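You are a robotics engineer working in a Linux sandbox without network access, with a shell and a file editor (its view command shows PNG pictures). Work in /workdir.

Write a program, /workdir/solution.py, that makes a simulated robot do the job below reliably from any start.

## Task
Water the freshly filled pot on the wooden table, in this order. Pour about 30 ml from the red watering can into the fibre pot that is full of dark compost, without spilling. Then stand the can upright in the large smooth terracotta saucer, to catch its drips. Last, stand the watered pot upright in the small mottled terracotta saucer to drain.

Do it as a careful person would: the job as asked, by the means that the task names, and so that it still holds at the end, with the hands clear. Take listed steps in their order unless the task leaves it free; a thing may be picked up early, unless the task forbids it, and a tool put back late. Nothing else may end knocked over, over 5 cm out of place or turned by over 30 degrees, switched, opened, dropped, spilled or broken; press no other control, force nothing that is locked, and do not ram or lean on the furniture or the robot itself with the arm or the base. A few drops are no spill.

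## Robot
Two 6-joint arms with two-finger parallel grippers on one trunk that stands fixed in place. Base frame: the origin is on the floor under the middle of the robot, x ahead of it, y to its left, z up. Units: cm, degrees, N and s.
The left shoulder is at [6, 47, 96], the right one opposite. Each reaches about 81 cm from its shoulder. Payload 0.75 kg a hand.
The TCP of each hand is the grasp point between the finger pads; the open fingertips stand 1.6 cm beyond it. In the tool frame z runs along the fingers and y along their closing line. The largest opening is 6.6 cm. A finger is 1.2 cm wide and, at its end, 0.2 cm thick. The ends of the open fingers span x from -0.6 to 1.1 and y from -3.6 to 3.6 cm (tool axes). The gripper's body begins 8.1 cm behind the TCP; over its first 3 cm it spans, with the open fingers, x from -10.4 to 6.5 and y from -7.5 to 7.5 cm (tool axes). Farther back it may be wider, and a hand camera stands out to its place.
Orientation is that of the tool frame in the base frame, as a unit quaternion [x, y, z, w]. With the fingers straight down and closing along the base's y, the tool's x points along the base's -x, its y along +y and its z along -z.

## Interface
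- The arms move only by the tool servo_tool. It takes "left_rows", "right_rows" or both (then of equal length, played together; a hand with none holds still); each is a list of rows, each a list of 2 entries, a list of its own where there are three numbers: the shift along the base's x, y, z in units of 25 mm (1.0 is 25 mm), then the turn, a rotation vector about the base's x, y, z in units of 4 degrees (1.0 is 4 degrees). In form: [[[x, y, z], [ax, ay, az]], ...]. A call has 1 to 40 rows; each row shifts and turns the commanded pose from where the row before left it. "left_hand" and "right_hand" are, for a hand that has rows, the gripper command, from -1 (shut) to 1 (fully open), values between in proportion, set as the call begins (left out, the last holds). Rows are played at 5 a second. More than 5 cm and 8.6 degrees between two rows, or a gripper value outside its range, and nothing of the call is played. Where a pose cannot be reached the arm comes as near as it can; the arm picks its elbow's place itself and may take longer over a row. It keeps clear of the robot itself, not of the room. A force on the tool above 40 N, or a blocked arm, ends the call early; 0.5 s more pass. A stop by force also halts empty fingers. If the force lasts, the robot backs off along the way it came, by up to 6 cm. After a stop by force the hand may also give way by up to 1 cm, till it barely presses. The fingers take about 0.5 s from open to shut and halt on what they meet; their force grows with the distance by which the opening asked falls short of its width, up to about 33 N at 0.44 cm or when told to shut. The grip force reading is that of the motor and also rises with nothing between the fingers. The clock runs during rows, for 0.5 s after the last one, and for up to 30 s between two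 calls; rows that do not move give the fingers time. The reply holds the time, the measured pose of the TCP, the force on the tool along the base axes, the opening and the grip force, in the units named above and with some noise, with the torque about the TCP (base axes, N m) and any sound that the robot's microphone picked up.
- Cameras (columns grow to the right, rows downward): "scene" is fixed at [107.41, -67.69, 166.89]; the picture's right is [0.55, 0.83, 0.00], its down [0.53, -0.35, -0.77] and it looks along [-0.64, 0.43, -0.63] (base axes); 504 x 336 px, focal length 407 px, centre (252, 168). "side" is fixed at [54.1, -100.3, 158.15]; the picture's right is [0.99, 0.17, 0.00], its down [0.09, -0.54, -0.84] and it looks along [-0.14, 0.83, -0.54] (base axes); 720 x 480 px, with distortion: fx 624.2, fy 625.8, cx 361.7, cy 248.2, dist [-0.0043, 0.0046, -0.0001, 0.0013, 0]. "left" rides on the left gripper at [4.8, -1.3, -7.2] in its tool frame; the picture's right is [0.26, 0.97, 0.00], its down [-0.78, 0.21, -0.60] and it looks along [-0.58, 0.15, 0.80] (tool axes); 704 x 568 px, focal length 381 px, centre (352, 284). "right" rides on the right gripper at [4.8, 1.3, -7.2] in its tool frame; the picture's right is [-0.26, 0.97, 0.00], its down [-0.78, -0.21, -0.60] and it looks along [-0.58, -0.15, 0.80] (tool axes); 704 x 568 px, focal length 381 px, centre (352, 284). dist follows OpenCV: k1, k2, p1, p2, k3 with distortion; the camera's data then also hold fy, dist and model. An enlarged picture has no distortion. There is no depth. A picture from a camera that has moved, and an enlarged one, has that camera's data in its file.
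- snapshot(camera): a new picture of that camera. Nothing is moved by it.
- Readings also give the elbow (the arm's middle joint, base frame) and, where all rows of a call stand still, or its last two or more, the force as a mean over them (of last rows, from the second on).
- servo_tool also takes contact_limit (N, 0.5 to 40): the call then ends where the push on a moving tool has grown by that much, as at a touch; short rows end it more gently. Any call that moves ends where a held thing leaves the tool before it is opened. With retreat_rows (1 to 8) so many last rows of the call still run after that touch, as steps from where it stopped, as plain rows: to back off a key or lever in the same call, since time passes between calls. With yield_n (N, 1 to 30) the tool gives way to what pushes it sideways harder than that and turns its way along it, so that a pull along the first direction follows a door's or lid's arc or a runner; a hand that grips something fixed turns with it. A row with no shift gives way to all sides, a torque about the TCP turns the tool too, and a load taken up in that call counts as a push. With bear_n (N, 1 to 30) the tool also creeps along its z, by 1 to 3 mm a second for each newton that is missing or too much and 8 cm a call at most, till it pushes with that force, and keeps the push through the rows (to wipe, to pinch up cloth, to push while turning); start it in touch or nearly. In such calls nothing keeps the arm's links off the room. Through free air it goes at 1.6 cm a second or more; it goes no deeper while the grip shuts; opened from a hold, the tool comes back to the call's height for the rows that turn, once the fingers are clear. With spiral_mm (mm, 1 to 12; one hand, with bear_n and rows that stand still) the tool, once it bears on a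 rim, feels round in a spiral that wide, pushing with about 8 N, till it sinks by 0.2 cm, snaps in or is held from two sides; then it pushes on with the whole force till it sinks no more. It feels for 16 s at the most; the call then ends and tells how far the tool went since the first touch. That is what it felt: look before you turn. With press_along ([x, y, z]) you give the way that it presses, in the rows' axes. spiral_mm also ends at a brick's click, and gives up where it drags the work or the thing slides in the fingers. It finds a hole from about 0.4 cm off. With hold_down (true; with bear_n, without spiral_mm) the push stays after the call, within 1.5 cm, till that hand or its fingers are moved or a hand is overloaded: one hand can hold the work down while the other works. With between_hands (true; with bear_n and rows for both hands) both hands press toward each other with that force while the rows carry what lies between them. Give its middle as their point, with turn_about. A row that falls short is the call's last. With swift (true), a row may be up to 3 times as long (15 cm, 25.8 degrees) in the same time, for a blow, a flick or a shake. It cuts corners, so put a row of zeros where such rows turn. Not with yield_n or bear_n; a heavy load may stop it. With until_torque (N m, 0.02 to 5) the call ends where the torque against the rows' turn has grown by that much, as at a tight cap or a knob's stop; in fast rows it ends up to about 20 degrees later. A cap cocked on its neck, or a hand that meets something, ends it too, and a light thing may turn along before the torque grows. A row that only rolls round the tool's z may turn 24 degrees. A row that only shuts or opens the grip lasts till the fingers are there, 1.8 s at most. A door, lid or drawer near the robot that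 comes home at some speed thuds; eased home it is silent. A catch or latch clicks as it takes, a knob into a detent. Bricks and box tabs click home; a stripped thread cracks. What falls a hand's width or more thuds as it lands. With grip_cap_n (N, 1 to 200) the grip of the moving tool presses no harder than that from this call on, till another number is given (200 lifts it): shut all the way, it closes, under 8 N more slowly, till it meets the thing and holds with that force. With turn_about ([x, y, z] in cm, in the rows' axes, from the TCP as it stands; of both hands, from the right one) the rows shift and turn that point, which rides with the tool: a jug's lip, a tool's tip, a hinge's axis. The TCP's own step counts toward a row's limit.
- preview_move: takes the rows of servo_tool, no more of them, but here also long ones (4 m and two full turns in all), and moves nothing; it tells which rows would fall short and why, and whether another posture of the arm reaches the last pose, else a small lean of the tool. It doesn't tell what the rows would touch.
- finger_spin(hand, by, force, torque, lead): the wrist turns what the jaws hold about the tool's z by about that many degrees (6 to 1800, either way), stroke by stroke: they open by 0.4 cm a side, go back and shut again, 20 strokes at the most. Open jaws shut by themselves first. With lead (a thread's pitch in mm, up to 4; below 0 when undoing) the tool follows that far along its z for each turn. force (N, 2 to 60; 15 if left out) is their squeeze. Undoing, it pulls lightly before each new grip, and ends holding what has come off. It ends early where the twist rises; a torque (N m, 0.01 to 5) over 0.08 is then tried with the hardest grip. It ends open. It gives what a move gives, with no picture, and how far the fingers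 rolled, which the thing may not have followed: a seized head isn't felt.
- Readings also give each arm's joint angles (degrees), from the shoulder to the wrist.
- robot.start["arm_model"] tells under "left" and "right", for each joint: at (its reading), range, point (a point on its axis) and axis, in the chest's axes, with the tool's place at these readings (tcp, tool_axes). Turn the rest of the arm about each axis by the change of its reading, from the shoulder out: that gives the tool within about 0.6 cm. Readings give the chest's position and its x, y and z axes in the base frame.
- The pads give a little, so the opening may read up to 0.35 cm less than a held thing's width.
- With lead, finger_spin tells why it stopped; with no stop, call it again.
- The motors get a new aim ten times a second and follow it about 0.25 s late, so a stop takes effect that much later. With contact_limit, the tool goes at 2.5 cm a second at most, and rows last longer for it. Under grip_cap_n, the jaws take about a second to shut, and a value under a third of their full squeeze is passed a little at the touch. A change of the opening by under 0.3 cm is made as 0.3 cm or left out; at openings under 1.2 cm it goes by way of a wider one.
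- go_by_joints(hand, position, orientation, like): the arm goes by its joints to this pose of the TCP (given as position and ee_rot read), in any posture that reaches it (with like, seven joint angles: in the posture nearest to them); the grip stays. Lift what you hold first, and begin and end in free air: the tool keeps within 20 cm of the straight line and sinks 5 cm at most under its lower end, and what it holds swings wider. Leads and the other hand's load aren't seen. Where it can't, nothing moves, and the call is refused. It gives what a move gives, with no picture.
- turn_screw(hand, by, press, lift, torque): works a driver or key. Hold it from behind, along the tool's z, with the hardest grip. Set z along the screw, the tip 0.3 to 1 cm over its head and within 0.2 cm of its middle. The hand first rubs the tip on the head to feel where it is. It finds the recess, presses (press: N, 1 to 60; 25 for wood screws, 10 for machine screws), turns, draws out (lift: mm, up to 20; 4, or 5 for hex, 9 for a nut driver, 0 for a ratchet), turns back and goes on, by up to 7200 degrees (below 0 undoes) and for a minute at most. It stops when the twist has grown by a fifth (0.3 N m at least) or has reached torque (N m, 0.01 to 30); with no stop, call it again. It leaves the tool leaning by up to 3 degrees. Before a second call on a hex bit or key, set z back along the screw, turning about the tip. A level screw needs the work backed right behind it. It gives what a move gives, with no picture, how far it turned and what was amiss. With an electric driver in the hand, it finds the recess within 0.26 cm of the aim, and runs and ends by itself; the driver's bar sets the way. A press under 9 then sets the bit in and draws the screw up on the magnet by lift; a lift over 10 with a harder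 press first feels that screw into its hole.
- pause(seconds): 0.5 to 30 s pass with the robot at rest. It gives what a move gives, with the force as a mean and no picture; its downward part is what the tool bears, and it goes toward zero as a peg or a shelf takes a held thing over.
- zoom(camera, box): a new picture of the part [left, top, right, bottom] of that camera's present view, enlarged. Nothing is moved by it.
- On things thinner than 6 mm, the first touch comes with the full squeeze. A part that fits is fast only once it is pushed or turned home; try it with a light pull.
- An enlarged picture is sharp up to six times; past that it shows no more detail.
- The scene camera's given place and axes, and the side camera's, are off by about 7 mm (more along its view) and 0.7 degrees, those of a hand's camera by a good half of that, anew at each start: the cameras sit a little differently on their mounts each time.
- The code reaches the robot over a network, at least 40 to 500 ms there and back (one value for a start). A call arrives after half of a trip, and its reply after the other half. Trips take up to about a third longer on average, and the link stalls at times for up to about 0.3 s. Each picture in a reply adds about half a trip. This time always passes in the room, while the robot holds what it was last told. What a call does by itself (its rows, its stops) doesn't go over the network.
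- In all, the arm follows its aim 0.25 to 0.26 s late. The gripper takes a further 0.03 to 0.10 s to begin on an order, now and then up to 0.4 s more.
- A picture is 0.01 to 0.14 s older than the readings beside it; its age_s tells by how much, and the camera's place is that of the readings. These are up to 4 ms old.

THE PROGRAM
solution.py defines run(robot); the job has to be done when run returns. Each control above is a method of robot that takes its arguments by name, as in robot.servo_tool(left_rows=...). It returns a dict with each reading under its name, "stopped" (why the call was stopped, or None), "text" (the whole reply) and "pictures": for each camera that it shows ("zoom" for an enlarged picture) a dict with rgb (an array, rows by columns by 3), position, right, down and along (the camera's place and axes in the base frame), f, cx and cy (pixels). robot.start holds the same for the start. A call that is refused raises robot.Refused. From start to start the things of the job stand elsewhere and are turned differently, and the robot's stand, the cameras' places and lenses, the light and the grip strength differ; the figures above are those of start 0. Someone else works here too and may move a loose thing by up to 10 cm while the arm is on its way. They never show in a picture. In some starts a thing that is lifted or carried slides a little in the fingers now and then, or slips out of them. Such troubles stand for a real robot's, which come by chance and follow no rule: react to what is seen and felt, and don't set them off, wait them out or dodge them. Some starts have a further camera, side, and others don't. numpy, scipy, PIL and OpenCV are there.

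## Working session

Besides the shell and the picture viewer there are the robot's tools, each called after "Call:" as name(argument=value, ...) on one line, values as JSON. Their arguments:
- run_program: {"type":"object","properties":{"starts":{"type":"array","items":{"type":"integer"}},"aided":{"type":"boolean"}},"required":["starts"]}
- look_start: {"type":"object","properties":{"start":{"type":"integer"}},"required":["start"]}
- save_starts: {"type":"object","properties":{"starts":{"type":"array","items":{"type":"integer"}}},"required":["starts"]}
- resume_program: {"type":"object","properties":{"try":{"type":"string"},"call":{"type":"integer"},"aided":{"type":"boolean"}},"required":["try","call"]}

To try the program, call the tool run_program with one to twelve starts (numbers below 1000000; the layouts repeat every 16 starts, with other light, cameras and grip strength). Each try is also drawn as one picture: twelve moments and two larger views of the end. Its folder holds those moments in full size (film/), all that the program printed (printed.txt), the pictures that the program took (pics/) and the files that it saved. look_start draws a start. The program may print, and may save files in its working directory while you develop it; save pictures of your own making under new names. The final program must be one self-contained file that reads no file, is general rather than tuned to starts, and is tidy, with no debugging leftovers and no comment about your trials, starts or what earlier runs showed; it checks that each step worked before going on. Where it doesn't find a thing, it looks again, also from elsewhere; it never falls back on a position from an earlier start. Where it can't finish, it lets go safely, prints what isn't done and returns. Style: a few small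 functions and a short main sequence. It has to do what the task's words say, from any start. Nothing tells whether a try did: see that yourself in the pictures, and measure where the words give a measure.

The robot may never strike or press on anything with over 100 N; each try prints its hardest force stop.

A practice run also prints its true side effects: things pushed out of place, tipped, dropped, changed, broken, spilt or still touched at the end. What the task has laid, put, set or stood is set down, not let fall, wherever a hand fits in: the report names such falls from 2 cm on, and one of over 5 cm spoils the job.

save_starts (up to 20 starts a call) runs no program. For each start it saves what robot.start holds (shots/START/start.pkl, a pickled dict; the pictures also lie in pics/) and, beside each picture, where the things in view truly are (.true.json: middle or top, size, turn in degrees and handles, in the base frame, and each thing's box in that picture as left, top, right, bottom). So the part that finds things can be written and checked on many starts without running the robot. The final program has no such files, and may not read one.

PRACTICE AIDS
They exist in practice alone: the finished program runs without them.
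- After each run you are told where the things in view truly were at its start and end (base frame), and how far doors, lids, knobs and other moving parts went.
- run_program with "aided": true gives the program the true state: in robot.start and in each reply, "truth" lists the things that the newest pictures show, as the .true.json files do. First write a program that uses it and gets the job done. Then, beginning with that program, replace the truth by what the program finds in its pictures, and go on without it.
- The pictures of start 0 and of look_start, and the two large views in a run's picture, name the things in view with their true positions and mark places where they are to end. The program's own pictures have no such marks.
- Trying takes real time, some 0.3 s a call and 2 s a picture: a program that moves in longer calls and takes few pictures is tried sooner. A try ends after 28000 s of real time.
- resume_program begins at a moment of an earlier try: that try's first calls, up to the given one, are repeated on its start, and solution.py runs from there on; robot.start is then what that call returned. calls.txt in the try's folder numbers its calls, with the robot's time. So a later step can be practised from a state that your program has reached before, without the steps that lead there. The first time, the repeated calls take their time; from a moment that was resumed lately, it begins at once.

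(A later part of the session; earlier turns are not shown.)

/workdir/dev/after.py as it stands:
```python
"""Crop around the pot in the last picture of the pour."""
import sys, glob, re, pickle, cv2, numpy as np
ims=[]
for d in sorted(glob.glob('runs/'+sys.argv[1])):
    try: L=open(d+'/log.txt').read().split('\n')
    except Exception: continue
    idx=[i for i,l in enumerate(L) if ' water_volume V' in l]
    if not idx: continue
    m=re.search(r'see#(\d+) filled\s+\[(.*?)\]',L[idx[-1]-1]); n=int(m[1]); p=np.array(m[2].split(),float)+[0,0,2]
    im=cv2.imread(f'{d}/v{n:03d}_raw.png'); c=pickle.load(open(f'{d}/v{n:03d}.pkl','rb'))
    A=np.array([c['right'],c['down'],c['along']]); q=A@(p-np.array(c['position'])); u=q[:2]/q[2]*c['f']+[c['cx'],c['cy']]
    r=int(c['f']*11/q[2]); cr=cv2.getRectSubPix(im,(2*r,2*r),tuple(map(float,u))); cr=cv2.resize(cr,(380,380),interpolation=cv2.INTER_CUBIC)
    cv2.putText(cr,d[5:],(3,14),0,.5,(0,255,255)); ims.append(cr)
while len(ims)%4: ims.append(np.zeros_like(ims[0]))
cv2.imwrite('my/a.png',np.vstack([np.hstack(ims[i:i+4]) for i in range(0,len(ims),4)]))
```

```bash
cd /workdir && cat src/f_job.py
```

```text
# ---------------------------------------------------------------- finding things

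class Job:
    """The two arms, where the things stand, and how far the work has come."""

    def __init__(self, robot):
        readings = dict(robot.start)
        self.robot, self.places, self.poured = robot, {}, 0.0
        self.setbacks, self.dice = 0, np.random.default_rng(0)
        self.left, self.right = Arm(robot, 'left', readings), Arm(robot, 'right', readings)
        self.fixed = {camera: View(picture) for camera, picture in robot.start['pictures'].items()
                      if camera not in ('left', 'right')}

    def other(self, arm):
        return self.left if arm is self.right else self.right

    def whim(self):
        """A chance cost, once a step has had setbacks, so that its next plan differs from the last."""
        return self.dice.uniform(0, 0.5 * self.setbacks)

    def most_strain(self):
        """Awkward postures are put up with once the easy ones have failed."""
        return 1.5 + 0.4 * self.setbacks


def around(T, cm):
    return [shift(*cm * side * axis) @ T for axis in np.eye(3) for side in (1, -1)]


def refit(view, thing, guess, tilt, widen=1.0):
    """Two fits in turn; the first may look farther afield."""
    slack = np.array([2, 2, 2, tilt, tilt, 6])
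    return fit(view, thing, fit(view, thing, guess, widen * slack, widen)[0], slack)


def best_near(view, thing, guess, tilt):
    return max((refit(view, thing, T, tilt) for T in [guess] + around(guess, 0.6)), key=lambda match: match[1])


def locate(view, thing, guess, tilt=6):
    """The thing's pose in the view, near the guess or as far from it as it may have been moved.

    tilt: how far the guess may well lean.
    """
    best, best_score = None, thing.sure
    slid = slide_onto(view, thing, guess, 11, 3)[0]
    starts = [guess, slid] + around(slid, 2) + around(guess, 2)
    for count, (widen, T) in enumerate(itertools.product((1, 2.5), starts)):
        T, score = refit(view, thing, T, tilt, widen)
        score -= 0.03 * min(distance(T, guess), 3)
        if score > best_score:
            best, best_score = T, score
        if count and best_score > thing.sure + 0.12:
            break
    if best is None:
        raise Setback(f'the {thing.name} does not show where it should')
    return best_near(view, thing, best, tilt)[0]


def track(view, thing, last, tilt=6):
    """The same for a thing that has just been seen, and is most likely still there."""
    still, moved = fit(view, thing, last, (0.25, 0.25, 0.25, 0.5, 0.5, 0.5)), best_near(view, thing, last, tilt)
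    T, score = still if still[1] > moved[1] - 0.05 else moved
    return T if score > thing.sure and distance(T, last) < 1.5 else locate(view, thing, last, tilt)


def enlarged(job, camera, thing, T):
    """A view of that fixed camera that the thing about fills."""
    view = job.fixed[camera]
    middle, size = carry(T, thing.middle), np.array(view.shape[::-1])
    half = size / size[1] * min(view.f * (0.6 * thing.size[0] + 3) / view.depth(middle), size[1] / 2)
    centre = np.clip(view.project(middle), half, size - half)
    box = np.clip(np.r_[centre - half, centre + half], 0, np.r_[size, size])
    return View(job.robot.zoom(camera=camera, box=box.tolist())['pictures']['zoom'])


def fixed_matches(job, thing):
    """The poses and scores of what looks most like the thing to the fixed cameras."""
    slack, found = (3, 3, 0.3, 0.7, 0.7, 20), []
    for camera in job.fixed:
        view = View(job.robot.snapshot(camera=camera)['pictures'][camera])
        found += [(*fit(view, thing, T, slack), camera) for T in guesses(view, thing)]
    found.sort(key=lambda match: -match[1])
    return [fit(enlarged(job, camera, thing, T), thing, T, slack) for T, _, camera in found[:2]]


def hand_matches(job, thing, spot):
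    """The same as seen from above the spot by the nearer free hand, which is then parked again."""
    arm = min((job.left, job.right), key=lambda arm: (arm.hold is not None, abs(arm.shoulder[1] - spot[1])))
    try:
        watch(job, arm, oval(18, 18, TABLE) + [*spot, 0], shift(*spot, TABLE + 15), (-0.3, 0, 1), 0.3)
    except Setback:
        return []
    view = arm.look()
    travel(job, arm, arm.parked)
    return [fit(view, thing, T, (3, 3, 2, 5, 5, 20)) for T in guesses(view, thing)]


def find(job, thing):
    """Looks for the thing, from elsewhere if need be, and notes where it stands.

    One that has been seen and is now hidden keeps its place: a hand's camera checks that before anything touches it.
    """
    last = job.places.get(thing)
    for spot in [None] + (SURVEY if last is None else [last[:2, 3]] * 2):
        matches = fixed_matches(job, thing) if spot is None else hand_matches(job, thing, spot)
        T, score = max(matches, key=lambda match: match[1], default=(None, 0))
        if score > thing.sure + 0.08:
            job.places[thing] = shift(*T[:2, 3], thing.rest) @ turn(z=heading(T) if thing is CAN else 0)
            break
    if thing not in job.places:
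        raise Setback(f'the {thing.name} was not found')
    return job.places[thing]


# ---------------------------------------------------------------- handling things

def travel(job, arm, goal):
    if abs(goal - arm.aim).max() > 1:
        for q in plan_travel(job, arm, goal):
            arm.jump(q)


def watch(job, arm, points, frame, direction, spread, sweep=()):
    """Brings the free arm's camera to a view of the points, clear of the other arm's coming postures."""
    other = job.other(arm)
    keep_off = np.vstack([other.bulk(q) for q in [other.aim, *sweep[::2]]])
    for q in plan_view(job, arm, points, frame, direction, spread, keep_off):
        with contextlib.suppress(Setback):
            return travel(job, arm, q)
    raise Setback(f'the {arm.name} camera has no view of the work')


def load_pose(arm):
    if not arm.holds():
        raise Setback(f'the {arm.grip.thing.name} is not in the hand')
    return arm.pose() @ arm.hold


def close_in(arm, place, grasp):
    """Takes the open hand to the grasp, with a look at each halt; gives the thing's pose by the arm's readings."""
    thing = arm.grip.thing
    seen = locate(arm.look(), thing, place)
    for back, _ in APPROACH[1:] + APPROACH[-1:]:
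        if distance(seen, place) > 7:
            break
        if back < 0:
            arm.fingers(arm.grip.opening)
        arm.move(seen @ grasp @ shift(z=-back))
        seen = track(arm.look(), thing, seen)
        off = distance(arm.pose(), seen @ grasp @ shift(z=-back))
        if off > 1.5 + 0.3 * back:
            break
        if back < 0 and off < 0.6:
            return seen
    raise Setback(f'the {thing.name} has moved')


def pick(job, arm, grip):
    """Takes the thing and lifts it."""
    thing = grip.thing
    place = find(job, thing)
    travel(job, job.other(arm), job.other(arm).parked)
    grasp, q = plan_grasp(job, arm, grip)
    travel(job, arm, q)
    arm.grip = grip
    seen = close_in(arm, place, grasp)
    arm.fingers(-1, grip_cap_n=grip.force)
    arm.hold, arm.origin = inv(arm.pose()) @ seen, seen
    arm.bias = inv(shift(*seen[:2, 3], thing.rest) @ turn(z=heading(seen))) @ seen
    arm.play(arm.line(arm.aim, [shift(z=0.2) @ load_pose(arm)], arm.hold) * 4, weight_share=1)
    arm.move(shift(z=grip.lift) @ seen, arm.hold)
    load_pose(arm)


def let_go(arm):
    """Opens the hand and draws it back from the thing."""
    arm.hold = None
    arm.fingers(arm.grip.opening, grip_cap_n=200)
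    arm.grip = None
    arm.play(arm.line(arm.aim, drawn_back(arm.tool(arm.aim)), step=1.2))
    arm.fingers(1)


def set_down(arm, seat):
    """Lowers the load onto the seat, lets that take its weight, and lets go."""
    arm.play(arm.line(arm.aim, [shift(z=-0.25) @ seat], arm.hold, step=0.25))
    arm.play([arm.aim] * 6, weight_share=0)
    let_go(arm)


def misreading(job, arm):
    """What takes the arm's readings to the room: by the fixed cameras for the can, else by how the load stood."""
    believed, seen = load_pose(arm), []
    for camera in job.fixed if arm.grip.thing is CAN else ():
        with contextlib.suppress(Setback):
            seen.append(locate(enlarged(job, camera, CAN, believed), CAN, believed))
    if not seen:
        return believed @ inv(arm.bias) @ inv(believed)
    return stepped(seen[0], *np.divide(step_between(seen[0], seen[-1]), 2)) @ inv(believed)


class Sighting:
    """Repeated looks from one place at an arm's load and at the thing that it is brought to.

    load, seen and up: the load, the target and the vertical as the watching camera has them;
    offset: what takes the arm's readings to these.
    """

    def __init__(self, job, watcher, arm, target):
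        self.watcher, self.arm, self.target = watcher, arm, target
        self.offset, self.up, self.seen = misreading(job, arm), UP, job.places[target]
        self.first_look()

    def first_look(self):
        """The load tells how the room lies from a new place, unless the target then clearly leans."""
        before = self.offset
        self.see_load(locate)
        change = self.offset @ inv(before)
        self.up, self.seen = change[:3, :3] @ self.up, change @ self.seen
        with contextlib.suppress(Setback):
            self.seen = locate(self.view, self.target, self.seen)
        if lean(self.seen, self.up) > 3.5:
            self.up = self.seen[:3, 2]
        self.see_target(locate)

    def see_load(self, search):
        arm, self.view = self.arm, self.watcher.look()
        if self.watcher is arm:
            arm.hold = pot_in_fingers(self.view, arm.pose(), arm.hold)
            self.load = load_pose(arm)
            self.view.hidden |= grown(self.view.cover(POT.grids, self.load), 9)
        else:
            self.load = search(self.view, arm.grip.thing, self.offset @ load_pose(arm))
        self.offset = self.load @ inv(load_pose(arm))

    def see_target(self, search):
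        self.seen = search(self.view, self.target, stood_up(self.seen, self.up), tilt=1.5)

    def look(self):
        self.see_load(track)
        self.see_target(track)

    def aim(self):
        """The target's frame, turned as the load is, where the arm has to take it to be."""
        return inv(self.offset) @ stood_up(pose(self.load[:3, :3], self.seen[:3, 3]), self.up)


def bring(job, arm, goal):
    """Moves the load a short way to the goal, provided that the other arm is not in the way."""
    if distance(goal, load_pose(arm)) > 11 or clearance(job, arm, arm.line(arm.aim, [goal], arm.hold), [POT]) < 1:
        raise Setback(f'the {arm.grip.thing.name} cannot be brought to its place')
    arm.move(goal, arm.hold, step=0.8)


# ---------------------------------------------------------------- the steps

def line_up(job, sighting, tilt):
    """Brings the can to rest at this tilt with its lip over the pot."""
    for _ in range(6):
        goal, can = sighting.aim() @ pouring(tilt), load_pose(job.right)
        off = distance(goal @ shift(*CAN_LIP), can @ shift(*CAN_LIP))
        if off < 0.6 and np.linalg.norm(step_between(goal, can)[1]) < 2:
            return
        bring(job, job.right, shift(z=0.8 if off > 2 else 0) @ goal)
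        sighting.look()
    raise Setback('the spout does not come to rest over the pot')


def steady_volume(sighting):
    """The ml in the can, from looks that agree."""
    volumes = []
    while len(volumes) < 2 or len(volumes) < 5 and abs(volumes[-1] - volumes[-2]) > 1.2:
        sighting.look()
        volumes.append(water_volume(sighting.view, sighting.load, sighting.up))
    return np.median(volumes)


def burst(arm, pot, rest, tilt, seconds):
    """Tilts the can from rest, holds it there and tilts it back, all in one call."""
    tilts = [*np.linspace(rest, tilt, 7), *[tilt] * round(seconds * 5), *np.linspace(tilt, rest, 6)[1:]]
    path = [arm.line(arm.aim, [pot @ pouring(angle)], arm.hold)[-1] for angle in tilts]
    arm.play(path + path[-1:] * 3)


def dose(job, sighting):
    """Pours in ever shorter bursts, reading the waterline after each, till the pot has had its share.

    head: how far the water stands above the lip in a burst; rate: the ml a second that this is expected to give.
    """
    head, rate = 1.0, 6.0
    sighting.up = levelled(sighting.view, sighting.load, sighting.up)
    rest = tilt_for(water_volume(sighting.view, sighting.load, sighting.up), 0) - 6
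    line_up(job, sighting, rest)
    volume = steady_volume(sighting)
    for _ in range(15):
        if job.poured > DOSE - DOSE_SLACK or head > 2.5:
            break
        line_up(job, sighting, rest)
        seconds = np.clip(min(0.5 * (DOSE - job.poured) + 1.7, 12) / rate - 0.4, 0, 3)
        before, expected = job.poured, rate * (seconds + 0.4)
        job.poured += expected
        burst(job.right, sighting.aim(), rest, tilt_for(volume, head), seconds)
        left = steady_volume(sighting)
        flowed, volume = volume - left, left
        job.poured = before + flowed
        if flowed < 0.3 * expected:
            head += 0.3
        elif flowed > 4:
            rate = flowed / (seconds + 0.4)
    if job.poured < DOSE - DOSE_SLACK:
        raise Setback('the water does not flow')


def survey(job):
    for thing in (CAN, POT, LARGE_SAUCER, SMALL_SAUCER):
        find(job, thing)


def water_pot(job):
    arm, watcher = job.right, job.left
    if job.poured > DOSE - DOSE_SLACK:
        return
    if arm.hold is None:
        pick(job, arm, CAN_GRIP)
    find(job, POT)
    _, pot, path = plan_pour(job, arm, arm.aim, arm.hold)
    arm.play(path)
    arm.move(pot @ shift(z=2) @ pouring(POUR_TILTS[0]) @ arm.bias, arm.hold)
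    resting = pot @ pouring(POUR_TILTS[1])
    points = np.vstack([carry(resting, [*oval(3.7, 2.6, CAN_MOUTH, 8), CAN_LIP, [9, 0, 5.6], [0, 4, 1], [0, -4, 1]]),
                        carry(pot, oval(3, 3, POT_TOP, 4))])
    sweep = arm.line(arm.aim, [pot @ pouring(tilt) @ arm.bias for tilt in POUR_TILTS], arm.hold)
    watch(job, watcher, points, resting @ shift(z=CAN_MOUTH), (0.08, 0.53, 1), (0.1, 0.03, 0), sweep)
    sighting = Sighting(job, watcher, arm, POT)
    line_up(job, sighting, POUR_TILTS[0])
    with contextlib.suppress(Setback):
        watcher.move(sighting.offset @ sighting.aim() @ inv(pot) @ watcher.tool(watcher.aim))
    sighting.first_look()
    dose(job, sighting)


def floor(saucer):
    return shift(z=SAUCER_FLOOR * saucer.middle[2])


def carry_to(job, arm, grip, saucer, short):
    """Carries the thing to the saucer; gives its pose when stood there, and the arm's postures yet to come."""
    if arm.hold is None:
        pick(job, arm, grip)
    seat, path, sweep = plan_seat(job, arm, (find(job, saucer) @ floor(saucer))[:3, 3], short)
    arm.play(path)
    return seat, sweep


def stand(job, sighting):
    """Sets the load down in the sighted saucer and sees that it stands there."""
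    thing, saucer = sighting.arm.grip.thing, sighting.target
    seat = sighting.aim() @ floor(saucer)
    set_down(sighting.arm, seat)
    job.places[thing] = job.places[saucer] @ floor(saucer) @ turn(z=heading(seat))
    view = sighting.watcher.look()
    ground = track(view, saucer, sighting.seen, tilt=1.5) @ floor(saucer)
    stands = inv(ground) @ track(view, thing, sighting.offset @ seat)
    if lean(stands) > 8 or np.linalg.norm(stands[:3, 3]) > 2.8:
        raise Setback(f'the {thing.name} does not stand well in the {saucer.name}')


def stand_can(job):
    """The can fits its saucer closely, so the other hand watches it all the way down."""
    arm, watcher, saucer = job.right, job.left, LARGE_SAUCER
    seat, sweep = carry_to(job, arm, CAN_GRIP, saucer, 0)
    ahead = unit(watcher.shoulder - seat[:3, 3]) @ seat[:3, 0]
    points = np.vstack([carry(seat, CAN.balls[:, :3]), carry(job.places[saucer], saucer.balls[:, :3])])
    watch(job, watcher, points, seat @ shift(z=4), (0.6 * ahead, 0.8, 0.9), (0.2, 0.05, 0.2), sweep)
    sighting, height = Sighting(job, watcher, arm, saucer), 3.5
    for _ in range(7):
        seat = sighting.aim() @ floor(saucer)
        off = np.linalg.norm((inv(seat) @ load_pose(arm))[:2, 3])
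        if height == 1 and off < 0.35:
            return stand(job, sighting)
        height = 1 if off < 0.7 else 3.5
        bring(job, arm, seat @ shift(z=height))
        sighting.look()
    raise Setback(f'the {CAN.name} does not come to rest over the {saucer.name}')


def stand_pot(job):
    """The fingers hide the pot from the other hand, so its own hand sights the saucer past it."""
    arm, saucer = job.left, SMALL_SAUCER
    carry_to(job, arm, POT_GRIP, saucer, 6 + (0, -1.5, 1.5)[job.setbacks % 3])
    sighting = Sighting(job, arm, arm, saucer)
    bring(job, arm, hovering(arm, sighting.aim() @ floor(saucer), 6.5))
    sighting.look()
    bring(job, arm, sighting.aim() @ floor(saucer) @ shift(z=2.5))
    stand(job, sighting)


def withdraw(job):
    """Brings a load upright and clear of the table, and the free hands out of the way."""
    job.left.call(job.robot.pause, seconds=0.5)
    for arm in (job.left, job.right):
        if arm.holds():
            T = arm.tool(arm.aim) @ arm.hold
            level = shift(*T[:2, 3], arm.grip.thing.rest + arm.grip.lift) @ turn(z=heading(T)) @ arm.bias
            arm.move(level, arm.hold)
        elif arm.grip:
            let_go(arm)
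    for arm in (job.left, job.right):
        if arm.hold is None:
            travel(job, arm, arm.parked)


def go_back(job):
    """Withdraws, and brings a load back over the place it was taken from, where it hides nothing."""
    withdraw(job)
    for arm in (job.left, job.right):
        if arm.holds():
            centre = job.places[POT if arm.grip.thing is CAN else CAN][:3, 3]
            over = shift(z=arm.grip.lift) @ arm.origin
            arm.play(arm.line(arm.aim, arc(load_pose(arm), over, centre), arm.hold))
            arm.move(over, arm.hold)


def put_back(job):
    """Stands a load where it was taken from, and clears the hands."""
    go_back(job)
    for arm in (job.left, job.right):
        if arm.holds():
            set_down(arm, arm.origin)
    withdraw(job)


def attempt(job, step):
    """Tries the step a few times, now and then with a fresh grasp; tells why it failed, or None."""
    for job.setbacks in range(7):
        try:
            return step(job)
        except FAILURES as setback:
            trouble = setback
            print(f'Setback: {trouble}.')
            with contextlib.suppress(*FAILURES):
                (put_back if job.setbacks in (2, 4) else go_back)(job)
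    return trouble


def run(robot):
    job = Job(robot)
    steps = [('finding the things', survey),
             ('watering the pot', water_pot),
             ('standing the can in the large saucer', stand_can),
             ('standing the pot in the small saucer', stand_pot)]
    for number, (_, step) in enumerate(steps):
        trouble = attempt(job, step)
        attempt(job, put_back if trouble else withdraw)
        if trouble:
            undone = ', '.join(name for name, _ in steps[number:])
            print(f'Not done, as {trouble}: {undone}. About {job.poured:.0f} ml were poured.')
            return
    print(f'Done: {job.poured:.0f} ml poured, and the can and the pot stand in their saucers.')
```

```bash
cd /workdir && cat runs/039_start1008/printed.txt; cat runs/039_start1008/log.txt | cut -c1-220 | tail -80; python3 dev/after.py '039*'; cat dev/dbg.py
```

```text
 180.2 Setback: there is no clear way for the right arm.
 243.9 Done: 30 ml poured, and the can and the pot stand in their saucers.
 108.6 water_volume V 230.1 tilt 25.3 lat 27 fwd 14 n 44/45 x -3.1..0.3 slope -0.5
 108.6 steady_volume 230.1 lip [-2.42  0.38 10.14]
 115.0 burst rest 24.7 tilt 36.3 s 0.40 poured~ 29.7
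 115.0   see#56 waterin [ 62.15 -12.37  91.11] ypr [98.3 21.6 -2.2] 0.88/15 off 0.6 d 41 T
 115.0   see#56 filled  [59.19 11.37 87.7 ] ypr [-2.1 -2.1  3.4] 0.89/15 off 0.0 d 40 T
 115.0 water_volume V 222.3 tilt 24.8 lat 26 fwd 15 n 41/46 x -3.0..0.2 slope -1.0
 115.0   see#57 waterin [ 62.07 -12.41  91.15] ypr [98.2 21.7 -1.9] 0.85/15 off 0.1 d 41 T
 115.0   see#57 filled  [59.21 11.37 87.67] ypr [-2.1 -2.1  3.5] 0.86/15 off 0.0 d 40 T
 115.0 water_volume V 230.2 tilt 24.8 lat 27 fwd 15 n 41/46 x -3.0..0.3 slope -0.9
 115.0   see#58 waterin [ 62.05 -12.42  91.17] ypr [98.2 21.7 -1.9] 0.89/15 off 0.0 d 41 T
 115.0   see#58 filled  [59.22 11.37 87.64] ypr [-2.1 -2.1  3.4] 0.87/15 off 0.0 d 40 T
 115.0 water_volume V 231.8 tilt 24.9 lat 27 fwd 15 n 43/46 x -3.0..0.3 slope -0.7
 115.0   see#59 waterin [ 62.03 -12.44  91.23] ypr [98.2 21.7 -1.9] 0.90/15 off 0.1 d 41 T
 115.0   see#59 filled  [59.21 11.37 87.67] ypr [-2.1 -2.1  3.5] 0.86/15 off 0.0 d 40 T
 115.0 water_volume V 229.3 tilt 24.9 lat 27 fwd 15 n 41/45 x -3.0..0.2 slope -0.8
 115.0   see#60 waterin [ 62.02 -12.45  91.25] ypr [98.2 21.7 -1.9] 0.90/15 off 0.0 d 41 T
 115.0   see#60 filled  [59.2  11.37 87.68] ypr [-2.1 -2.1  3.4] 0.88/15 off 0.0 d 40 T
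 115.0 water_volume V 230.4 tilt 24.9 lat 27 fwd 15 n 41/45 x -3.0..0.3 slope -0.5
 115.0 steady_volume 230.2 lip [-2.58  0.63 10.37]
 124.6 bring err [ 0.08 -0.23 -0.06 -0.2  -0.06 -0.26] width 0.41
 124.6   see#61 waterin [ 62.79 -12.38  90.82] ypr [97.4 21.9 -2.8] 0.87/15 off 0.1 d 42 T
 124.6   see#61 filled  [59.19 11.35 87.69] ypr [-2.1 -2.1  3.5] 0.89/15 off 0.0 d 40 T
 129.9 burst rest 24.7 tilt 37.2 s 0.42 poured~ 29.6
 129.9   see#62 waterin [ 62.48 -12.18  91.35] ypr [97.1 21.5 -3.1] 0.91/15 off 0.0 d 41 T
 129.9   see#62 filled  [59.18 11.36 87.71] ypr [-2.1 -2.1  3.5] 0.91/15 off 0.0 d 39 T
 129.9 water_volume V 226.0 tilt 24.7 lat 27 fwd 14 n 42/46 x -2.9..0.4 slope -0.1
 129.9   see#63 waterin [ 62.47 -12.2   91.38] ypr [97.1 21.5 -3.1] 0.90/15 off 0.0 d 41 T
 129.9   see#63 filled  [59.18 11.35 87.71] ypr [-2.1 -2.1  3.4] 0.88/15 off 0.0 d 39 T
 129.9 water_volume V 225.0 tilt 24.7 lat 27 fwd 14 n 41/47 x -2.9..0.3 slope 0.3
 129.9 steady_volume 225.5 lip [-2.39 -0.   10.49]
 142.8 find large saucer [ 45.17 -28.22] 0 [1.0, 0.24, 0.98, 0.14, 1.0, 0.97]
 142.8 plan_seat [ 45.17 -28.22  85.8 ] ypr [99.5  0.   0. ] q [  33.   -9.  141. -148.   49.   83.]
 150.9 watch [-90.  28.  62.  44.  69. -28.] eye [30. 27. 18.]
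 150.9   see#68 waterin [ 41.08 -29.98  90.84] ypr [96.1 -0.8  1. ] 0.87/18 off 4.4 d 105 L
 150.9   see#69 waterin [ 42.41 -29.07  90.6 ] ypr [96.  -0.8  0.4] 0.98/18 off 2.8 d 115 L
 150.9 misreading [-0.77  3.53  0.23] ypr [-3.4 -0.1  2.1] bias [-0.    0.02 -0.68] ypr [0.  0.1 1.8]
 150.9   see#70 waterin [ 41.62 -30.65  92.34] ypr [94.6 -0.4 -2.7] 0.95/18 off 2.0 d 41 L
 150.9   see#70 large s [ 46.17 -29.51  87.78] ypr [-1.5 -2.6 -0.8] 0.79/70 off 1.2 d 44 L
 150.9   see#70 large s [ 46.27 -29.55  87.71] ypr [-2.1 -2.7 -0.5] 0.79/70 off 0.1 d 44 L
 150.9 first_look up [-0.06  0.    1.  ] lean 1.0 own False
 150.9 aim load in target [-0.76  4.44  4.91] ypr [-0.  -0.8  0.7]
 157.5 bring err [ 0.05  0.13 -0.14  0.23  0.35 -0.34] width 0.33
 157.5   see#71 waterin [ 46.14 -29.3   91.94] ypr [94.2 -0.  -3. ] 0.95/15 off 0.2 d 43 T
 157.5   see#71 large s [ 46.62 -29.64  87.53] ypr [-2.1 -3.1  0.1] 1.00/15 off 0.4 d 44 T
 157.5 aim load in target [0.35 0.18 4.44] ypr [-0.  -0.4  0.5]
 162.8 bring err [ 0.13  0.06  0.39  0.72 -0.44 -0.35] width 0.33
 162.8   see#72 waterin [ 46.66 -29.66  89.75] ypr [93.6 -0.1 -4. ] 0.90/15 off 0.1 d 44 T
 162.8   see#72 large s [ 46.75 -29.72  87.5 ] ypr [-2.1 -3.4  0. ] 1.00/15 off 0.2 d 45 T
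 162.8 aim load in target [ 0.05 -0.05  2.25] ypr [ 0.  -0.5 -0.5]
 162.8 aim load in target [ 0.05 -0.05  2.25] ypr [ 0.  -0.5 -0.5]
 175.4 set_down [ 49.91 -26.88  86.32] ypr [98.7  0.1 -2.3]
 175.4   see#73 large s [ 46.73 -29.62  87.61] ypr [-2.  -4.   0.2] 1.00/15 off 0.2 d 44 T
 175.4   see#73 waterin [ 46.86 -29.65  88.33] ypr [93.1  0.3 -3.3] 0.89/15 off 0.2 d 44 T
Setback: there is no clear way for the right arm.
 195.5 find filled pot [57.88  9.92] 0 [0.84, 0.29, 0.2, 0.81, 0.37, 0.82, 0.8]
 195.5 plan_grasp [-0.3  0.   3.6] ypr [180.  48. 180.] q [-55.  21.  83.  48.  54. -76.]
 198.7   see#78 filled  [59.33  9.68 87.93] ypr [-0.2 -4.8  2.4] 0.78/32 off 2.0 d 22 L
 201.9   see#79 filled  [59.15  9.48 87.6 ] ypr [-0.1 -4.4  2.4] 0.72/15 off 0.4 d 17 T
 204.3   see#80 filled  [59.05  9.46 87.34] ypr [-0.1 -4.   2.4] 0.77/15 off 0.3 d 14 T
 209.1   see#81 filled  [58.86  9.47 86.99] ypr [ 0.4 -0.3  2.4] 0.92/15 off 0.4 d 9 T
 215.8 pick width 5.14 force 4.3 tool in thing [-0.   -0.03  3.88] ypr [ 179.8   51.6 -179.7] bias [0.   0.   0.49] ypr [-0.  -0.3  2.4] mount [-0.14  0.1  -0.07] 1.00
 215.8 find small saucer [58.78 28.28] 0 [0.87, 1.0, 1.0, 0.89]
 215.8 plan_seat [58.78 28.28 85.6 ] ypr [15.4  0.   0. ] q [-38.  18. 103.  66.  45. -96.]
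 219.4 misreading [-0.   -0.02 -0.49] ypr [-0.   0.3 -2.4] bias [-0.   -0.02 -0.49] ypr [-0.   0.3 -2.4]
 219.4 pot_in_fingers [-0.11  0.    0.26] ypr [-0.   0.6  0. ] lean 52
 219.4   see#86 small s [59.2  26.7  85.88] ypr [-0.2 -1.7  2.4] 1.00/18 off 1.9 d 15 L
 219.4   see#86 small s [59.2  26.7  85.88] ypr [-1.4 -1.5  2.3] 1.00/18 off 0.0 d 15 L
 219.4 first_look up [ 0.01 -0.04  1.  ] lean 1.9 own False
 219.4 aim load in target [-5.86  1.67  4.87] ypr [0.  0.7 0.2]
 221.7 bring err [-0.05  0.03  0.1  -0.34 -0.2   0.27] width 5.14
 221.7 pot_in_fingers [-0.06  0.02  0.08] ypr [-0.   1.4  0. ] lean 54
 221.7   see#87 small s [59.29 26.71 86.04] ypr [-2.7 -1.7  2.4] 1.00/15 off 0.2 d 16 T
 221.7 aim load in target [-6.59  0.17  5.38] ypr [-0.   1.3 -0.4]
 225.8 bring err [ 0.13 -0.05  0.13 -0.02 -0.47  0.12] width 5.14
 225.8 aim load in target [ 0.12 -0.08  3.23] ypr [ 0.1 -0.4 -0.1]
 238.4 set_down [59.3  26.68 86.64] ypr [15.4 -0.3  2.4]
 238.4   see#88 small s [59.51 26.78 86.31] ypr [-2.7 -1.7  2.3] 0.78/15 off 0.4 d 19 T
 238.4   see#88 filled  [59.81 27.03 86.68] ypr [15.2 -3.4  2. ] 0.76/15 off 0.6 d 20 T
Done: 30 ml poured, and the can and the pot stand in their saucers.
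 243.9 cpu 57 views 89


# ---- development logging
import pickle, time, traceback
np.set_printoptions(suppress=True, linewidth=200, precision=2)
_N = [0]; _J = []
_print = print
def print(*a, **k):
    with open('log.txt', 'a') as f: _print(*a, file=f)
    if str(a[0]).startswith(('Setback', 'Done', 'Not done')): _print(_now(), *a)
def _show(T): return f"{T[:3,3].round(2)} ypr {Rotation.from_matrix(T[:3,:3]).as_euler('ZYX',degrees=True).round(1)}"
def _now(): return '%6.1f' % _J[-1].left.readings['time'] if _J else ''
def _wrap(name, after, owner=None):
    f = getattr(owner, name) if owner else globals()[name]
    def g(*a, **k):
        try: r = f(*a, **k)
        except Setback as e:
            if name not in ('line',): print(_now(), name, 'FAILS', e)
            raise
        t = after(r, *a, **k)
        if t: print(_now(), name, t)
        return r
    setattr(owner, name, g) if owner else globals().__setitem__(name, g)
_wrap('__init__', lambda r, job, robot: _J.append(job), Job)
_last = {}
_fit = fit
def fit(view, thing, guess, slack, *a):
    T, sc = _fit(view, thing, guess, slack, *a)
    if sc >= max(_last.setdefault('all', []), default=0): _last.update(T=T, sc=sc)
    _last['all'].append(round(float(sc), 2)); return T, sc
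_V = View.__init__
def _vinit(self, picture):
    _V(self, picture); self.n = _N[0]; _N[0] += 1
    self.raw = picture
View.__init__ = _vinit
_LOG = []; _DEPTH = [0]
def _logged(_f, tag):
  def g(view, thing, guess, *a, **k):
    if not _DEPTH[0]: _last['all'] = []
    _DEPTH[0] += 1
    try:
        _last['T'] = _f(view, thing, guess, *a, **k); return _last['T']
    finally:
      _DEPTH[0] -= 1
      if not _DEPTH[0]:
        T = _last.get('T', guess); print(_now(), f'  see#{view.n} {thing.name[:7]}', _show(T), '%.2f/%d' % (_fit(view, thing, T, (.01,) * 6)[1], len(_last['all'])), 'off %.1f d %.0f' % (distance(T, guess), view.depth(T[:3, 3])), tag)
        _LOG.append((view.n, thing.name, guess, T, view.eye)); pickle.dump(_LOG, open('log.pkl', 'wb'))
        if not hasattr(view, 'im'):
            view.im = np.array(view.raw['rgb'])[..., ::-1].copy()
            cv2.imwrite(f'v{view.n:03d}_raw.png', view.im); cv2.imwrite(f'v{view.n:03d}_hid.png', np.uint8(view.hidden) * 255); pickle.dump({k: v for k, v in view.raw.items() if k != 'rgb'}, open(f'v{view.n:03d}.pkl', 'wb'))
        try:
            for where, layer in contours(view, thing, T):
                X, o = where(T); u, n = on_picture(view, X, o); d, ok = edge_offsets(layer, u, n, 3)
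                for p, good in zip(u, ok & (abs(d) < 1.5)): cv2.circle(view.im, tuple(int(c) for c in np.clip(p - .5, -99, 999).round()), 1, (255, 255, 0) if good else (255, 0, 255), -1)
        except Exception: pass
        cv2.imwrite(f'v{view.n:03d}.jpg', view.im)
  return g
locate = _logged(locate, 'L'); track = _logged(track, 'T')
_wrap('pot_in_fingers', lambda r, view, tool, hold: f'{_show(r @ inv(hold))} lean {lean(r, -UP):.0f}')
_find = find
def find(job, thing):
    _last['all'] = []; r = _find(job, thing); print(_now(), 'find', thing.name, r[:2, 3], '%.0f' % heading(r), _last['all']); return r
_wrap('plan_grasp', lambda r, job, arm, grip: f'{_show(r[0])} q {r[1].round()}')
_wrap('plan_seat', lambda r, *a: f'{_show(r[0])} q {r[1][-1].round()}')
_wrap('watch', lambda r, job, arm, pts, frame, *a: f'{arm.aim.round()} eye {carry(inv(frame), (arm.pose() @ arm.camera)[:3, 3]).round()}')
_wrap('pick', lambda r, job, arm, grip: f"width {arm.read('grip_width')} force {arm.read('grasp_force')} tool in thing {_show(inv(arm.hold))} bias {_show(arm.bias)} mount {arm.mount_error} {arm.mount_score:.2f}")
_wrap('misreading', lambda r, job, arm: f'{_show(inv(load_pose(arm)) @ r @ load_pose(arm))} bias {_show(inv(arm.bias))}')
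def _wv(r, view, can, up):
    e = carry(inv(can), view.eye) - [0, 0, 11.1]; X = waterline(view, can); h = X @ (up @ can[:3, :3]); k = abs(h - np.median(h)) < .25
    return f'V {r:.1f} tilt {lean(can, up):.1f} lat {np.degrees(np.arctan2(e[1], e[2])):.0f} fwd {np.degrees(np.arctan2(e[0], e[2])):.0f} n {k.sum()}/{len(X)} x {X[k,0].min():.1f}..{X[k,0].max():.1f} slope {np.degrees(np.polyfit(X[k,0], h[k], 1)[0]):.1f}'
_wrap('water_volume', _wv)
_wrap('first_look', lambda r, s: f'up {s.up} lean {lean(s.seen, s.up):.1f} own {s.up.base is not None}', Sighting)
_wrap('levelled', lambda r, view, can, up: 'by %.1f' % np.degrees(np.arccos(min(r @ up, 1))))
_wrap('steady_volume', lambda r, s: f'{r:.1f} lip {carry(inv(s.aim()) @ load_pose(s.arm), CAN_LIP)}')
_wrap('burst', lambda r, arm, pot, rest, tilt, sec: f'rest {rest:.1f} tilt {tilt:.1f} s {sec:.2f} poured~ {_J[-1].poured:.1f}')
_wrap('bring', lambda r, job, arm, goal: f'err {np.concatenate(step_between(goal, load_pose(arm)))} width {arm.read("grip_width")}')
_wrap('set_down', lambda r, arm, seat: _show(seat))
_wrap('aim', lambda r, s, *a: None if s.target is POT else 'load in target ' + _show(inv(r) @ load_pose(s.arm)), Sighting)
_play = Arm.play
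def _plog(self, path, *a, **k):
    try: _play(self, path, *a, **k)
    finally:
        with open('arm.txt', 'a') as f: _print(_now(), self.name[0], len(path), 'q', self.aim.round(1), 'e', self.aim - self.joints(), 'way', self.way.astype(int), 'trim', self.trim, 'xyz', (self.pose() - self.tool(self.aim))[:3, 3], 'fk', (self.pose() - self.tool(self.joints()))[:3, 3], 'w', self.read('grip_width'), 'F', self.read('force'), k, file=f)
Arm.play = _plog
ONLY = '@ONLY@'
if 'noside' in ONLY:
    _init = Job.__init__
    def _noside(job, robot): _init(job, robot); job.fixed.pop('side', None)
    Job.__init__ = _noside
if 'blind' in ONLY:
    def fixed_matches(job, thing): return []
if 'nofix' in ONLY:
    def misreading(job, arm): return load_pose(arm) @ inv(arm.bias) @ inv(load_pose(arm))
if 'pot' in ONLY:
    def water_pot(job): pass
    def stand_can(job): pass
if 'miss' in ONLY:
    _pouring = pouring
    def pouring(tilt):
        key = tuple(np.round((_J[-1].places[POT][:2, 3] - [48.7, 0.4]) / 5).astype(int).tolist())
        return shift(*{(2, 1): (-12, 0), (0, 2): (0, 6.5), (1, 1): (0, 0), (1, 0): (1.5, 0), (2, 2): (-3, 0)}.get(key, (0, 0))) @ _pouring(tilt)
    _B = [0]
    def burst(arm, pot, rest, tilt, seconds):
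        tilts = [*np.linspace(rest, tilt, 7), *[tilt] * 3]
        arm.play([arm.line(arm.aim, [pot @ pouring(angle)], arm.hold)[-1] for angle in tilts])
        job = _J[-1]; _B[0] += 1
        for cam in ('left', 'side'):
            if cam == 'left': im = job.robot.snapshot(camera=cam)['pictures'][cam]['rgb']
            else: im = enlarged(job, cam, SMALL_SAUCER, job.places[POT] @ shift(z=5)).raw['rgb']
            cv2.imwrite(f'stream{_B[0]}_{cam}.png', np.array(im)[..., ::-1])
        path = [arm.line(arm.aim, [pot @ pouring(angle)], arm.hold)[-1] for angle in np.linspace(tilt, rest, 6)[1:]]
        arm.play(path + path[-1:] * 3); print(_now(), 'burst', tilt)
    def stand_can(job): put_back(job)
    def stand_pot(job): pass
if 'cal' in ONLY:
    _pouring = pouring; _wp = water_pot
    def pouring(tilt): return shift(-14, 0) @ _pouring(tilt)
    def water_pot(job):
        key = tuple(np.round((job.places[POT][:2, 3] - [48.7, 0.4]) / 5).astype(int).tolist())
        globals()['DOSE'] = 30; _print('dose', DOSE)
        _wp(job)
    def stand_can(job): put_back(job)
    def stand_pot(job): pass
if 'moved' in ONLY:
    _find2 = find; _MV = collections.Counter()
    def find(job, thing):
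        r = _find2(job, thing); _MV[thing] += 1
        if _MV[thing] == 2 or thing is POT and job.poured > 20 and not _MV['late']:
            _MV['late'] += thing is POT and job.poured > 20
            g = np.random.default_rng(int(abs(r[0, 3]) * 1000) + _N[0]); a, d = g.uniform(0, 6.28), g.uniform(3, 10)
            job.places[thing] = shift(d * np.cos(a), d * np.sin(a)) @ r; _print(_now(), 'fake move', thing.name, '%.1f %.1f' % (-d * np.cos(a), -d * np.sin(a))); print(_now(), 'fake move', thing.name)
        return job.places[thing]
_run = run
def run(robot):
    t = time.process_time()
    try: _run(robot)
    except Exception: traceback.print_exc(file=__import__('sys').stdout)
    print(_now(), 'cpu %.0f' % (time.process_time() - t), 'views', _N[0])
```

View /workdir/my/a.png

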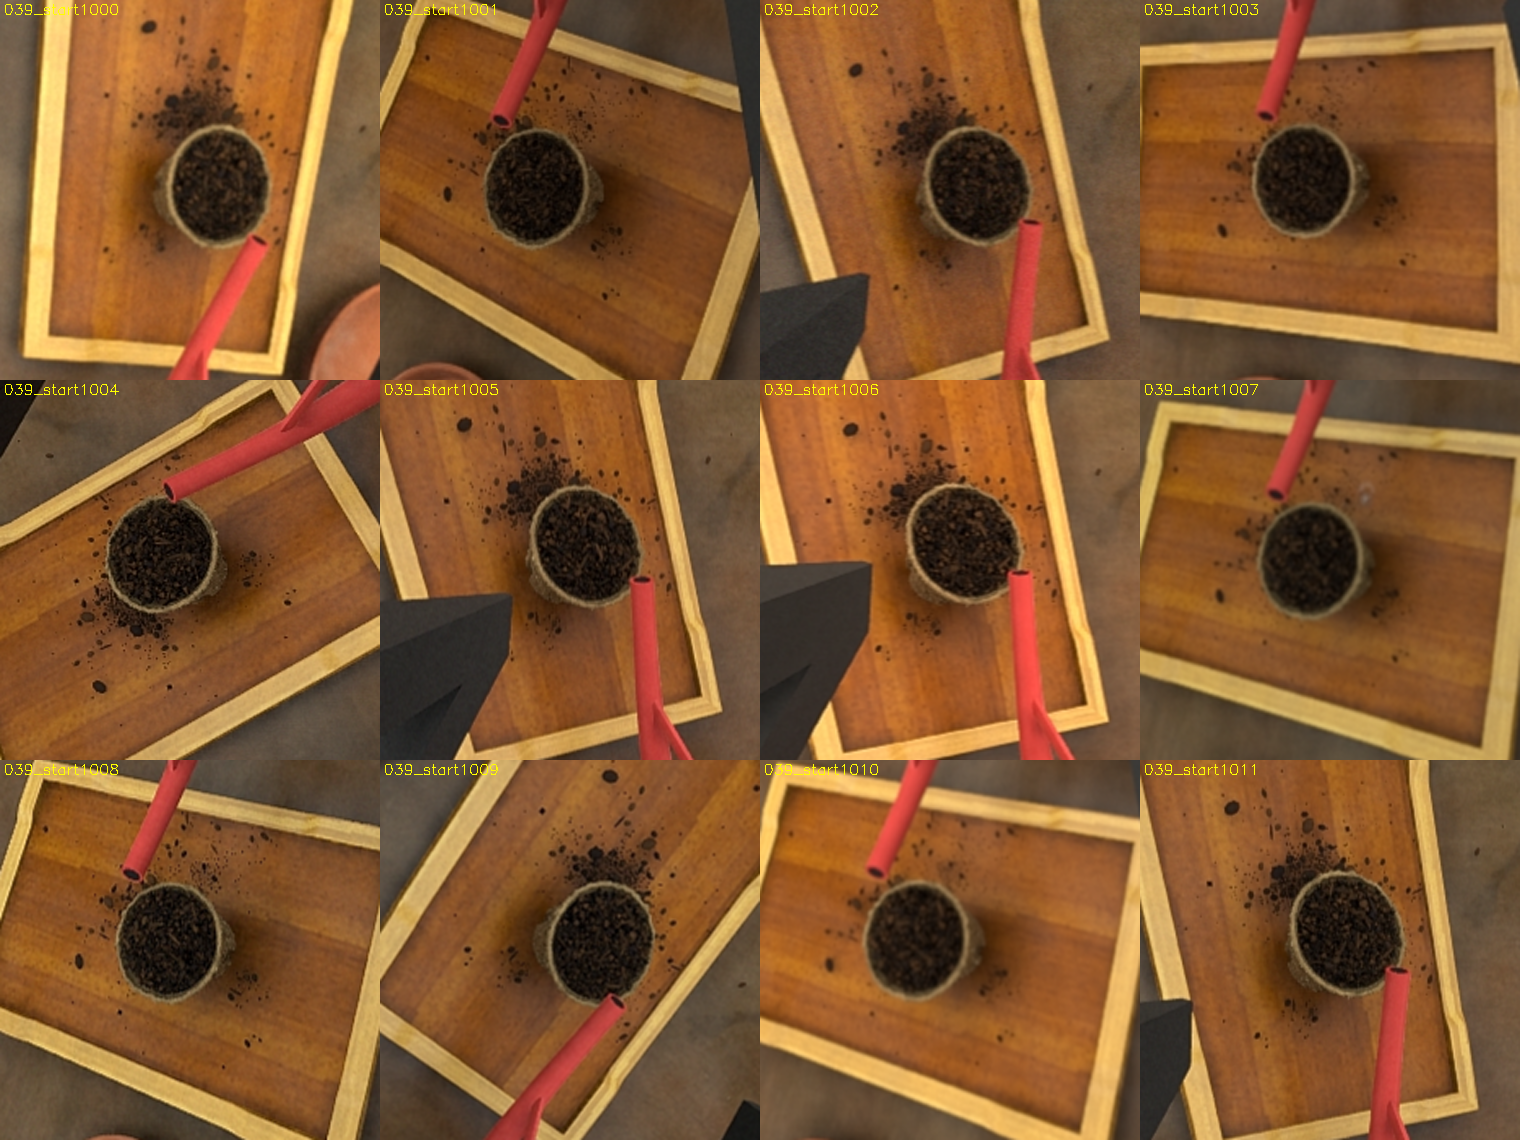

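```bash
cd /workdir && cat dev/after.py; ls runs/039_start1008 runs/039_start1008/film | head -150 | tr '\n' ' '; grep -n "" runs/039_start1008/arm.txt | sed -n '1,200p' | awk '$2>160 && $2<200' | cut -c1-260; tail -30 runs/039_start1008/calls.txt | cut -c1-200
```

```text
"""Crop around the pot in the last picture of the pour."""
import sys, glob, re, pickle, cv2, numpy as np
ims=[]
for d in sorted(glob.glob('runs/'+sys.argv[1])):
    try: L=open(d+'/log.txt').read().split('\n')
    except Exception: continue
    idx=[i for i,l in enumerate(L) if ' water_volume V' in l]
    if not idx: continue
    m=re.search(r'see#(\d+) filled\s+\[(.*?)\]',L[idx[-1]-1]); n=int(m[1]); p=np.array(m[2].split(),float)+[0,0,2]
    im=cv2.imread(f'{d}/v{n:03d}_raw.png'); c=pickle.load(open(f'{d}/v{n:03d}.pkl','rb'))
    A=np.array([c['right'],c['down'],c['along']]); q=A@(p-np.array(c['position'])); u=q[:2]/q[2]*c['f']+[c['cx'],c['cy']]
    r=int(c['f']*11/q[2]); cr=cv2.getRectSubPix(im,(2*r,2*r),tuple(map(float,u))); cr=cv2.resize(cr,(380,380),interpolation=cv2.INTER_CUBIC)
    cv2.putText(cr,d[5:],(3,14),0,.5,(0,255,255)); ims.append(cr)
while len(ims)%4: ims.append(np.zeros_like(ims[0]))
cv2.imwrite('my/a.png',np.vstack([np.hstack(ims[i:i+4]) for i in range(0,len(ims),4)]))
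runs/039_start1008: arm.txt calls.txt film film.png log.pkl log.txt pics printed.txt solution.py v024.jpg v024.pkl v024_hid.png v024_raw.png v025.jpg v025.pkl v025_hid.png v025_raw.png v026.jpg v026.pkl v026_hid.png v026_raw.png v027.jpg v027.pkl v027_hid.png v027_raw.png v032.jpg v032.pkl v032_hid.png v032_raw.png v033.jpg v033.pkl v033_hid.png v033_raw.png v034.jpg v034.pkl v034_hid.png v034_raw.png v035.jpg v035.pkl v035_hid.png v035_raw.png v036.jpg v036.pkl v036_hid.png v036_raw.png v037.jpg v037.pkl v037_hid.png v037_raw.png v038.jpg v038.pkl v038_hid.png v038_raw.png v039.jpg v039.pkl v039_hid.png v039_raw.png v040.jpg v040.pkl v040_hid.png v040_raw.png v041.jpg v041.pkl v041_hid.png v041_raw.png v042.jpg v042.pkl v042_hid.png v042_raw.png v043.jpg v043.pkl v043_hid.png v043_raw.png v044.jpg v044.pkl v044_hid.png v044_raw.png v045.jpg v045.pkl v045_hid.png v045_raw.png v046.jpg v046.pkl v046_hid.png v046_raw.png v047.jpg v047.pkl v047_hid.png v047_raw.png v048.jpg v048.pkl v048_hid.png v048_raw.png v049.jpg v049.pkl v049_hid.png v049_raw.png v050.jpg v050.pkl v050_hid.png v050_raw.png v051.jpg v051.pkl v051_hid.png v051_raw.png v052.jpg v052.pkl v052_hid.png v052_raw.png v053.jpg v053.pkl v053_hid.png v053_raw.png v054.jpg v054.pkl v054_hid.png v054_raw.png v055.jpg v055.pkl v055_hid.png v055_raw.png v056.jpg v056.pkl v056_hid.png v056_raw.png v057.jpg v057.pkl v057_hid.png v057_raw.png v058.jpg v058.pkl v058_hid.png v058_raw.png v059.jpg v059.pkl v059_hid.png v059_raw.png v060.jpg v060.pkl v060_hid.png v060_raw.png v061.jpg v061.pkl v061_hid.png v061_raw.png v062.jpg v062.pkl v062_hid.png v062_raw.png 42: 160.9 r 1 q [  30.5    4.6  134.4 -153.1   54.6   87.7] e [-0.04 -0.74  0.11 -0.35 -0.42  0.03] way [-1  0  1 -1  1  1] trim [ 0.1   0.5  -0.15  0.31 -0.39  0.42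] xyz [ 0.07 -0.03 -0.41] fk [-0.05  0.01  0.01] w 0.33 F [7.4, 5.4, -7.4] {}
43: 161.9 r 1 q [  30.5    4.6  134.4 -153.1   54.6   87.7] e [-0.04  0.26  0.01 -0.35 -0.32 -0.27] way [-1 -1  1 -1  1  1] trim [ 0.1   0.05 -0.15  0.31 -0.39  0.42] xyz [-0.01 -0.13  0.33] fk [ 0.02 -0.02  0.04] w 0.33 F [12.4, 8.2, -7.5] {}
44: 162.8 r 1 q [  30.5    4.6  134.4 -153.1   54.6   87.7] e [-0.04  0.26  0.01 -0.35 -0.42 -0.27] way [-1  0  1 -1  1  1] trim [ 0.1   0.21 -0.15  0.31 -0.39  0.42] xyz [-0.02 -0.14  0.36] fk [ 0.01 -0.02  0.03] w 0.33 F [3.7, 1.9, -1.0] {}
45: 165.7 r 6 q [  30.5    7.1  134.8 -153.5   57.3   89.2] e [ 0.12  0.25 -0.05  0.37 -0.18 -0.44] way [-1  1  1 -1  1  1] trim [ 0.1   0.21 -0.15  0.31 -0.39  0.42] xyz [-0.04 -0.04  0.28] fk [-0.02 -0.01  0.01] w 0.33 F [0.7, 2.3, 6.1] {}
46: 167.7 r 6 q [  30.5    7.1  134.8 -153.5   57.3   89.2] e [ 0.02  0.15 -0.05  0.07 -0.48 -0.34] way [-1  1  1 -1  1  1] trim [ 0.1   0.21 -0.15  0.31 -0.39  0.42] xyz [-0.06 -0.06  0.28] fk [-0.03  0.    0.02] w 0.33 F [-1.4, -0.6, 8.0] {'weight_share': 0}
47: 170.0 r 7 q [  30.5    7.1  134.8 -153.5   57.3   89.2] e [ 0.12  0.15 -0.15 -0.03 -0.48 -0.34] way [-1  1  1 -1  1  1] trim [ 0.1   0.21 -0.15  0.31 -0.39  0.42] xyz [-0.02 -0.19  0.17] fk [ 0.01 -0.01 -0.02] w 3.77 F [-0.6, -1.4, 7.3] {'right_hand': 0.15
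48: 173.0 r 11 q [  45.3  -11.7  155.2 -138.1   63.8   81.7] e [ 0.13 -0.45 -0.04 -0.17  0.27 -0.36] way [ 1 -1  1  1 -1 -1] trim [ 0.1   0.21 -0.15  0.31 -0.39  0.42] xyz [ 0.06 -0.1  -0.34] fk [-0.01 -0.04  0.05] w 3.85 F [8.2, 7.0, -9.3] {}
49: 175.4 r 7 q [  45.3  -11.7  155.2 -138.1   63.8   81.7] e [-0.17 -0.05 -0.04 -0.97  0.57  0.14] way [ 1 -1  1  1 -1 -1] trim [ 0.1   0.21 -0.15  0.31 -0.39  0.42] xyz [-0.01 -0.12 -0.34] fk [ 0.   -0.01  0.01] w 6.59 F [4.4, 4.6, -8.5] {'right_hand': 1}
159 201.9 s servo_tool
160 201.9 s snapshot
161 204.3 s servo_tool
162 204.4 s snapshot
163 207.1 s servo_tool
164 209.1 s servo_tool
165 209.2 s snapshot
166 212.7 s servo_tool
167 214.3 s servo_tool
168 215.8 s servo_tool
169 215.9 s snapshot
170 216.0 s snapshot
171 216.1 s zoom
172 216.2 s zoom
173 219.4 s servo_tool
174 219.4 s snapshot
175 221.7 s servo_tool
176 221.8 s snapshot
177 224.8 s servo_tool
178 225.8 s servo_tool
179 228.7 s servo_tool
180 230.7 s servo_tool
181 233.1 s servo_tool
182 236.2 s servo_tool
183 238.4 s servo_tool
184 238.5 s snapshot
185 240.4 s pause
186 241.6 s go_by_joints
187 242.8 s go_by_joints
188 243.9 s go_by_joints
```

Call:
save_starts(starts=[31337,48211,65537,77780,90005,123457,200022,250007,314159,400008,456789,500010,555555,612348,700013,777774,800015,876544,912346,999995])

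```text
shots/31337: start.pkl, pics/000_scene.true.json, pics/000_right.true.json, pics/000_left.true.json, pics/000_side.true.json
shots/48211: start.pkl, pics/000_scene.true.json, pics/000_right.true.json, pics/000_left.true.json, pics/000_side.true.json
shots/65537: start.pkl, pics/000_scene.true.json, pics/000_right.true.json, pics/000_left.true.json, pics/000_side.true.json
shots/77780: start.pkl, pics/000_scene.true.json, pics/000_right.true.json, pics/000_left.true.json, pics/000_side.true.json
shots/90005: start.pkl, pics/000_scene.true.json, pics/000_right.true.json, pics/000_left.true.json, pics/000_side.true.json
shots/123457: start.pkl, pics/000_scene.true.json, pics/000_right.true.json, pics/000_left.true.json, pics/000_side.true.json
shots/200022: start.pkl, pics/000_scene.true.json, pics/000_right.true.json, pics/000_left.true.json, pics/000_side.true.json
shots/250007: start.pkl, pics/000_scene.true.json, pics/000_right.true.json, pics/000_left.true.json, pics/000_side.true.json
shots/314159: start.pkl, pics/000_scene.true.json, pics/000_right.true.json, pics/000_left.true.json, pics/000_side.true.json
shots/400008: start.pkl, pics/000_scene.true.json, pics/000_right.true.json, pics/000_left.true.json, pics/000_side.true.json
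shots/456789: start.pkl, pics/000_scene.true.json, pics/000_right.true.json, pics/000_left.true.json, pics/000_side.true.json
shots/500010: start.pkl, pics/000_scene.true.json, pics/000_right.true.json, pics/000_left.true.json, pics/000_side.true.json
shots/555555: start.pkl, pics/000_scene.true.json, pics/000_right.true.json, pics/000_left.true.json, pics/000_side.true.json
shots/612348: start.pkl, pics/000_scene.true.json, pics/000_right.true.json, pics/000_left.true.json, pics/000_side.true.json
shots/700013: start.pkl, pics/000_scene.true.json, pics/000_right.true.json, pics/000_left.true.json, pics/000_side.true.json
shots/777774: start.pkl, pics/000_scene.true.json, pics/000_right.true.json, pics/000_left.true.json, pics/000_side.true.json
shots/800015: start.pkl, pics/000_scene.true.json, pics/000_right.true.json, pics/000_left.true.json, pics/000_side.true.json
shots/876544: start.pkl, pics/000_scene.true.json, pics/000_right.true.json, pics/000_left.true.json, pics/000_side.true.json
shots/912346: start.pkl, pics/000_scene.true.json, pics/000_right.true.json, pics/000_left.true.json, pics/000_side.true.json
shots/999995: start.pkl, pics/000_scene.true.json, pics/000_right.true.json, pics/000_left.true.json, pics/000_side.true.json
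```

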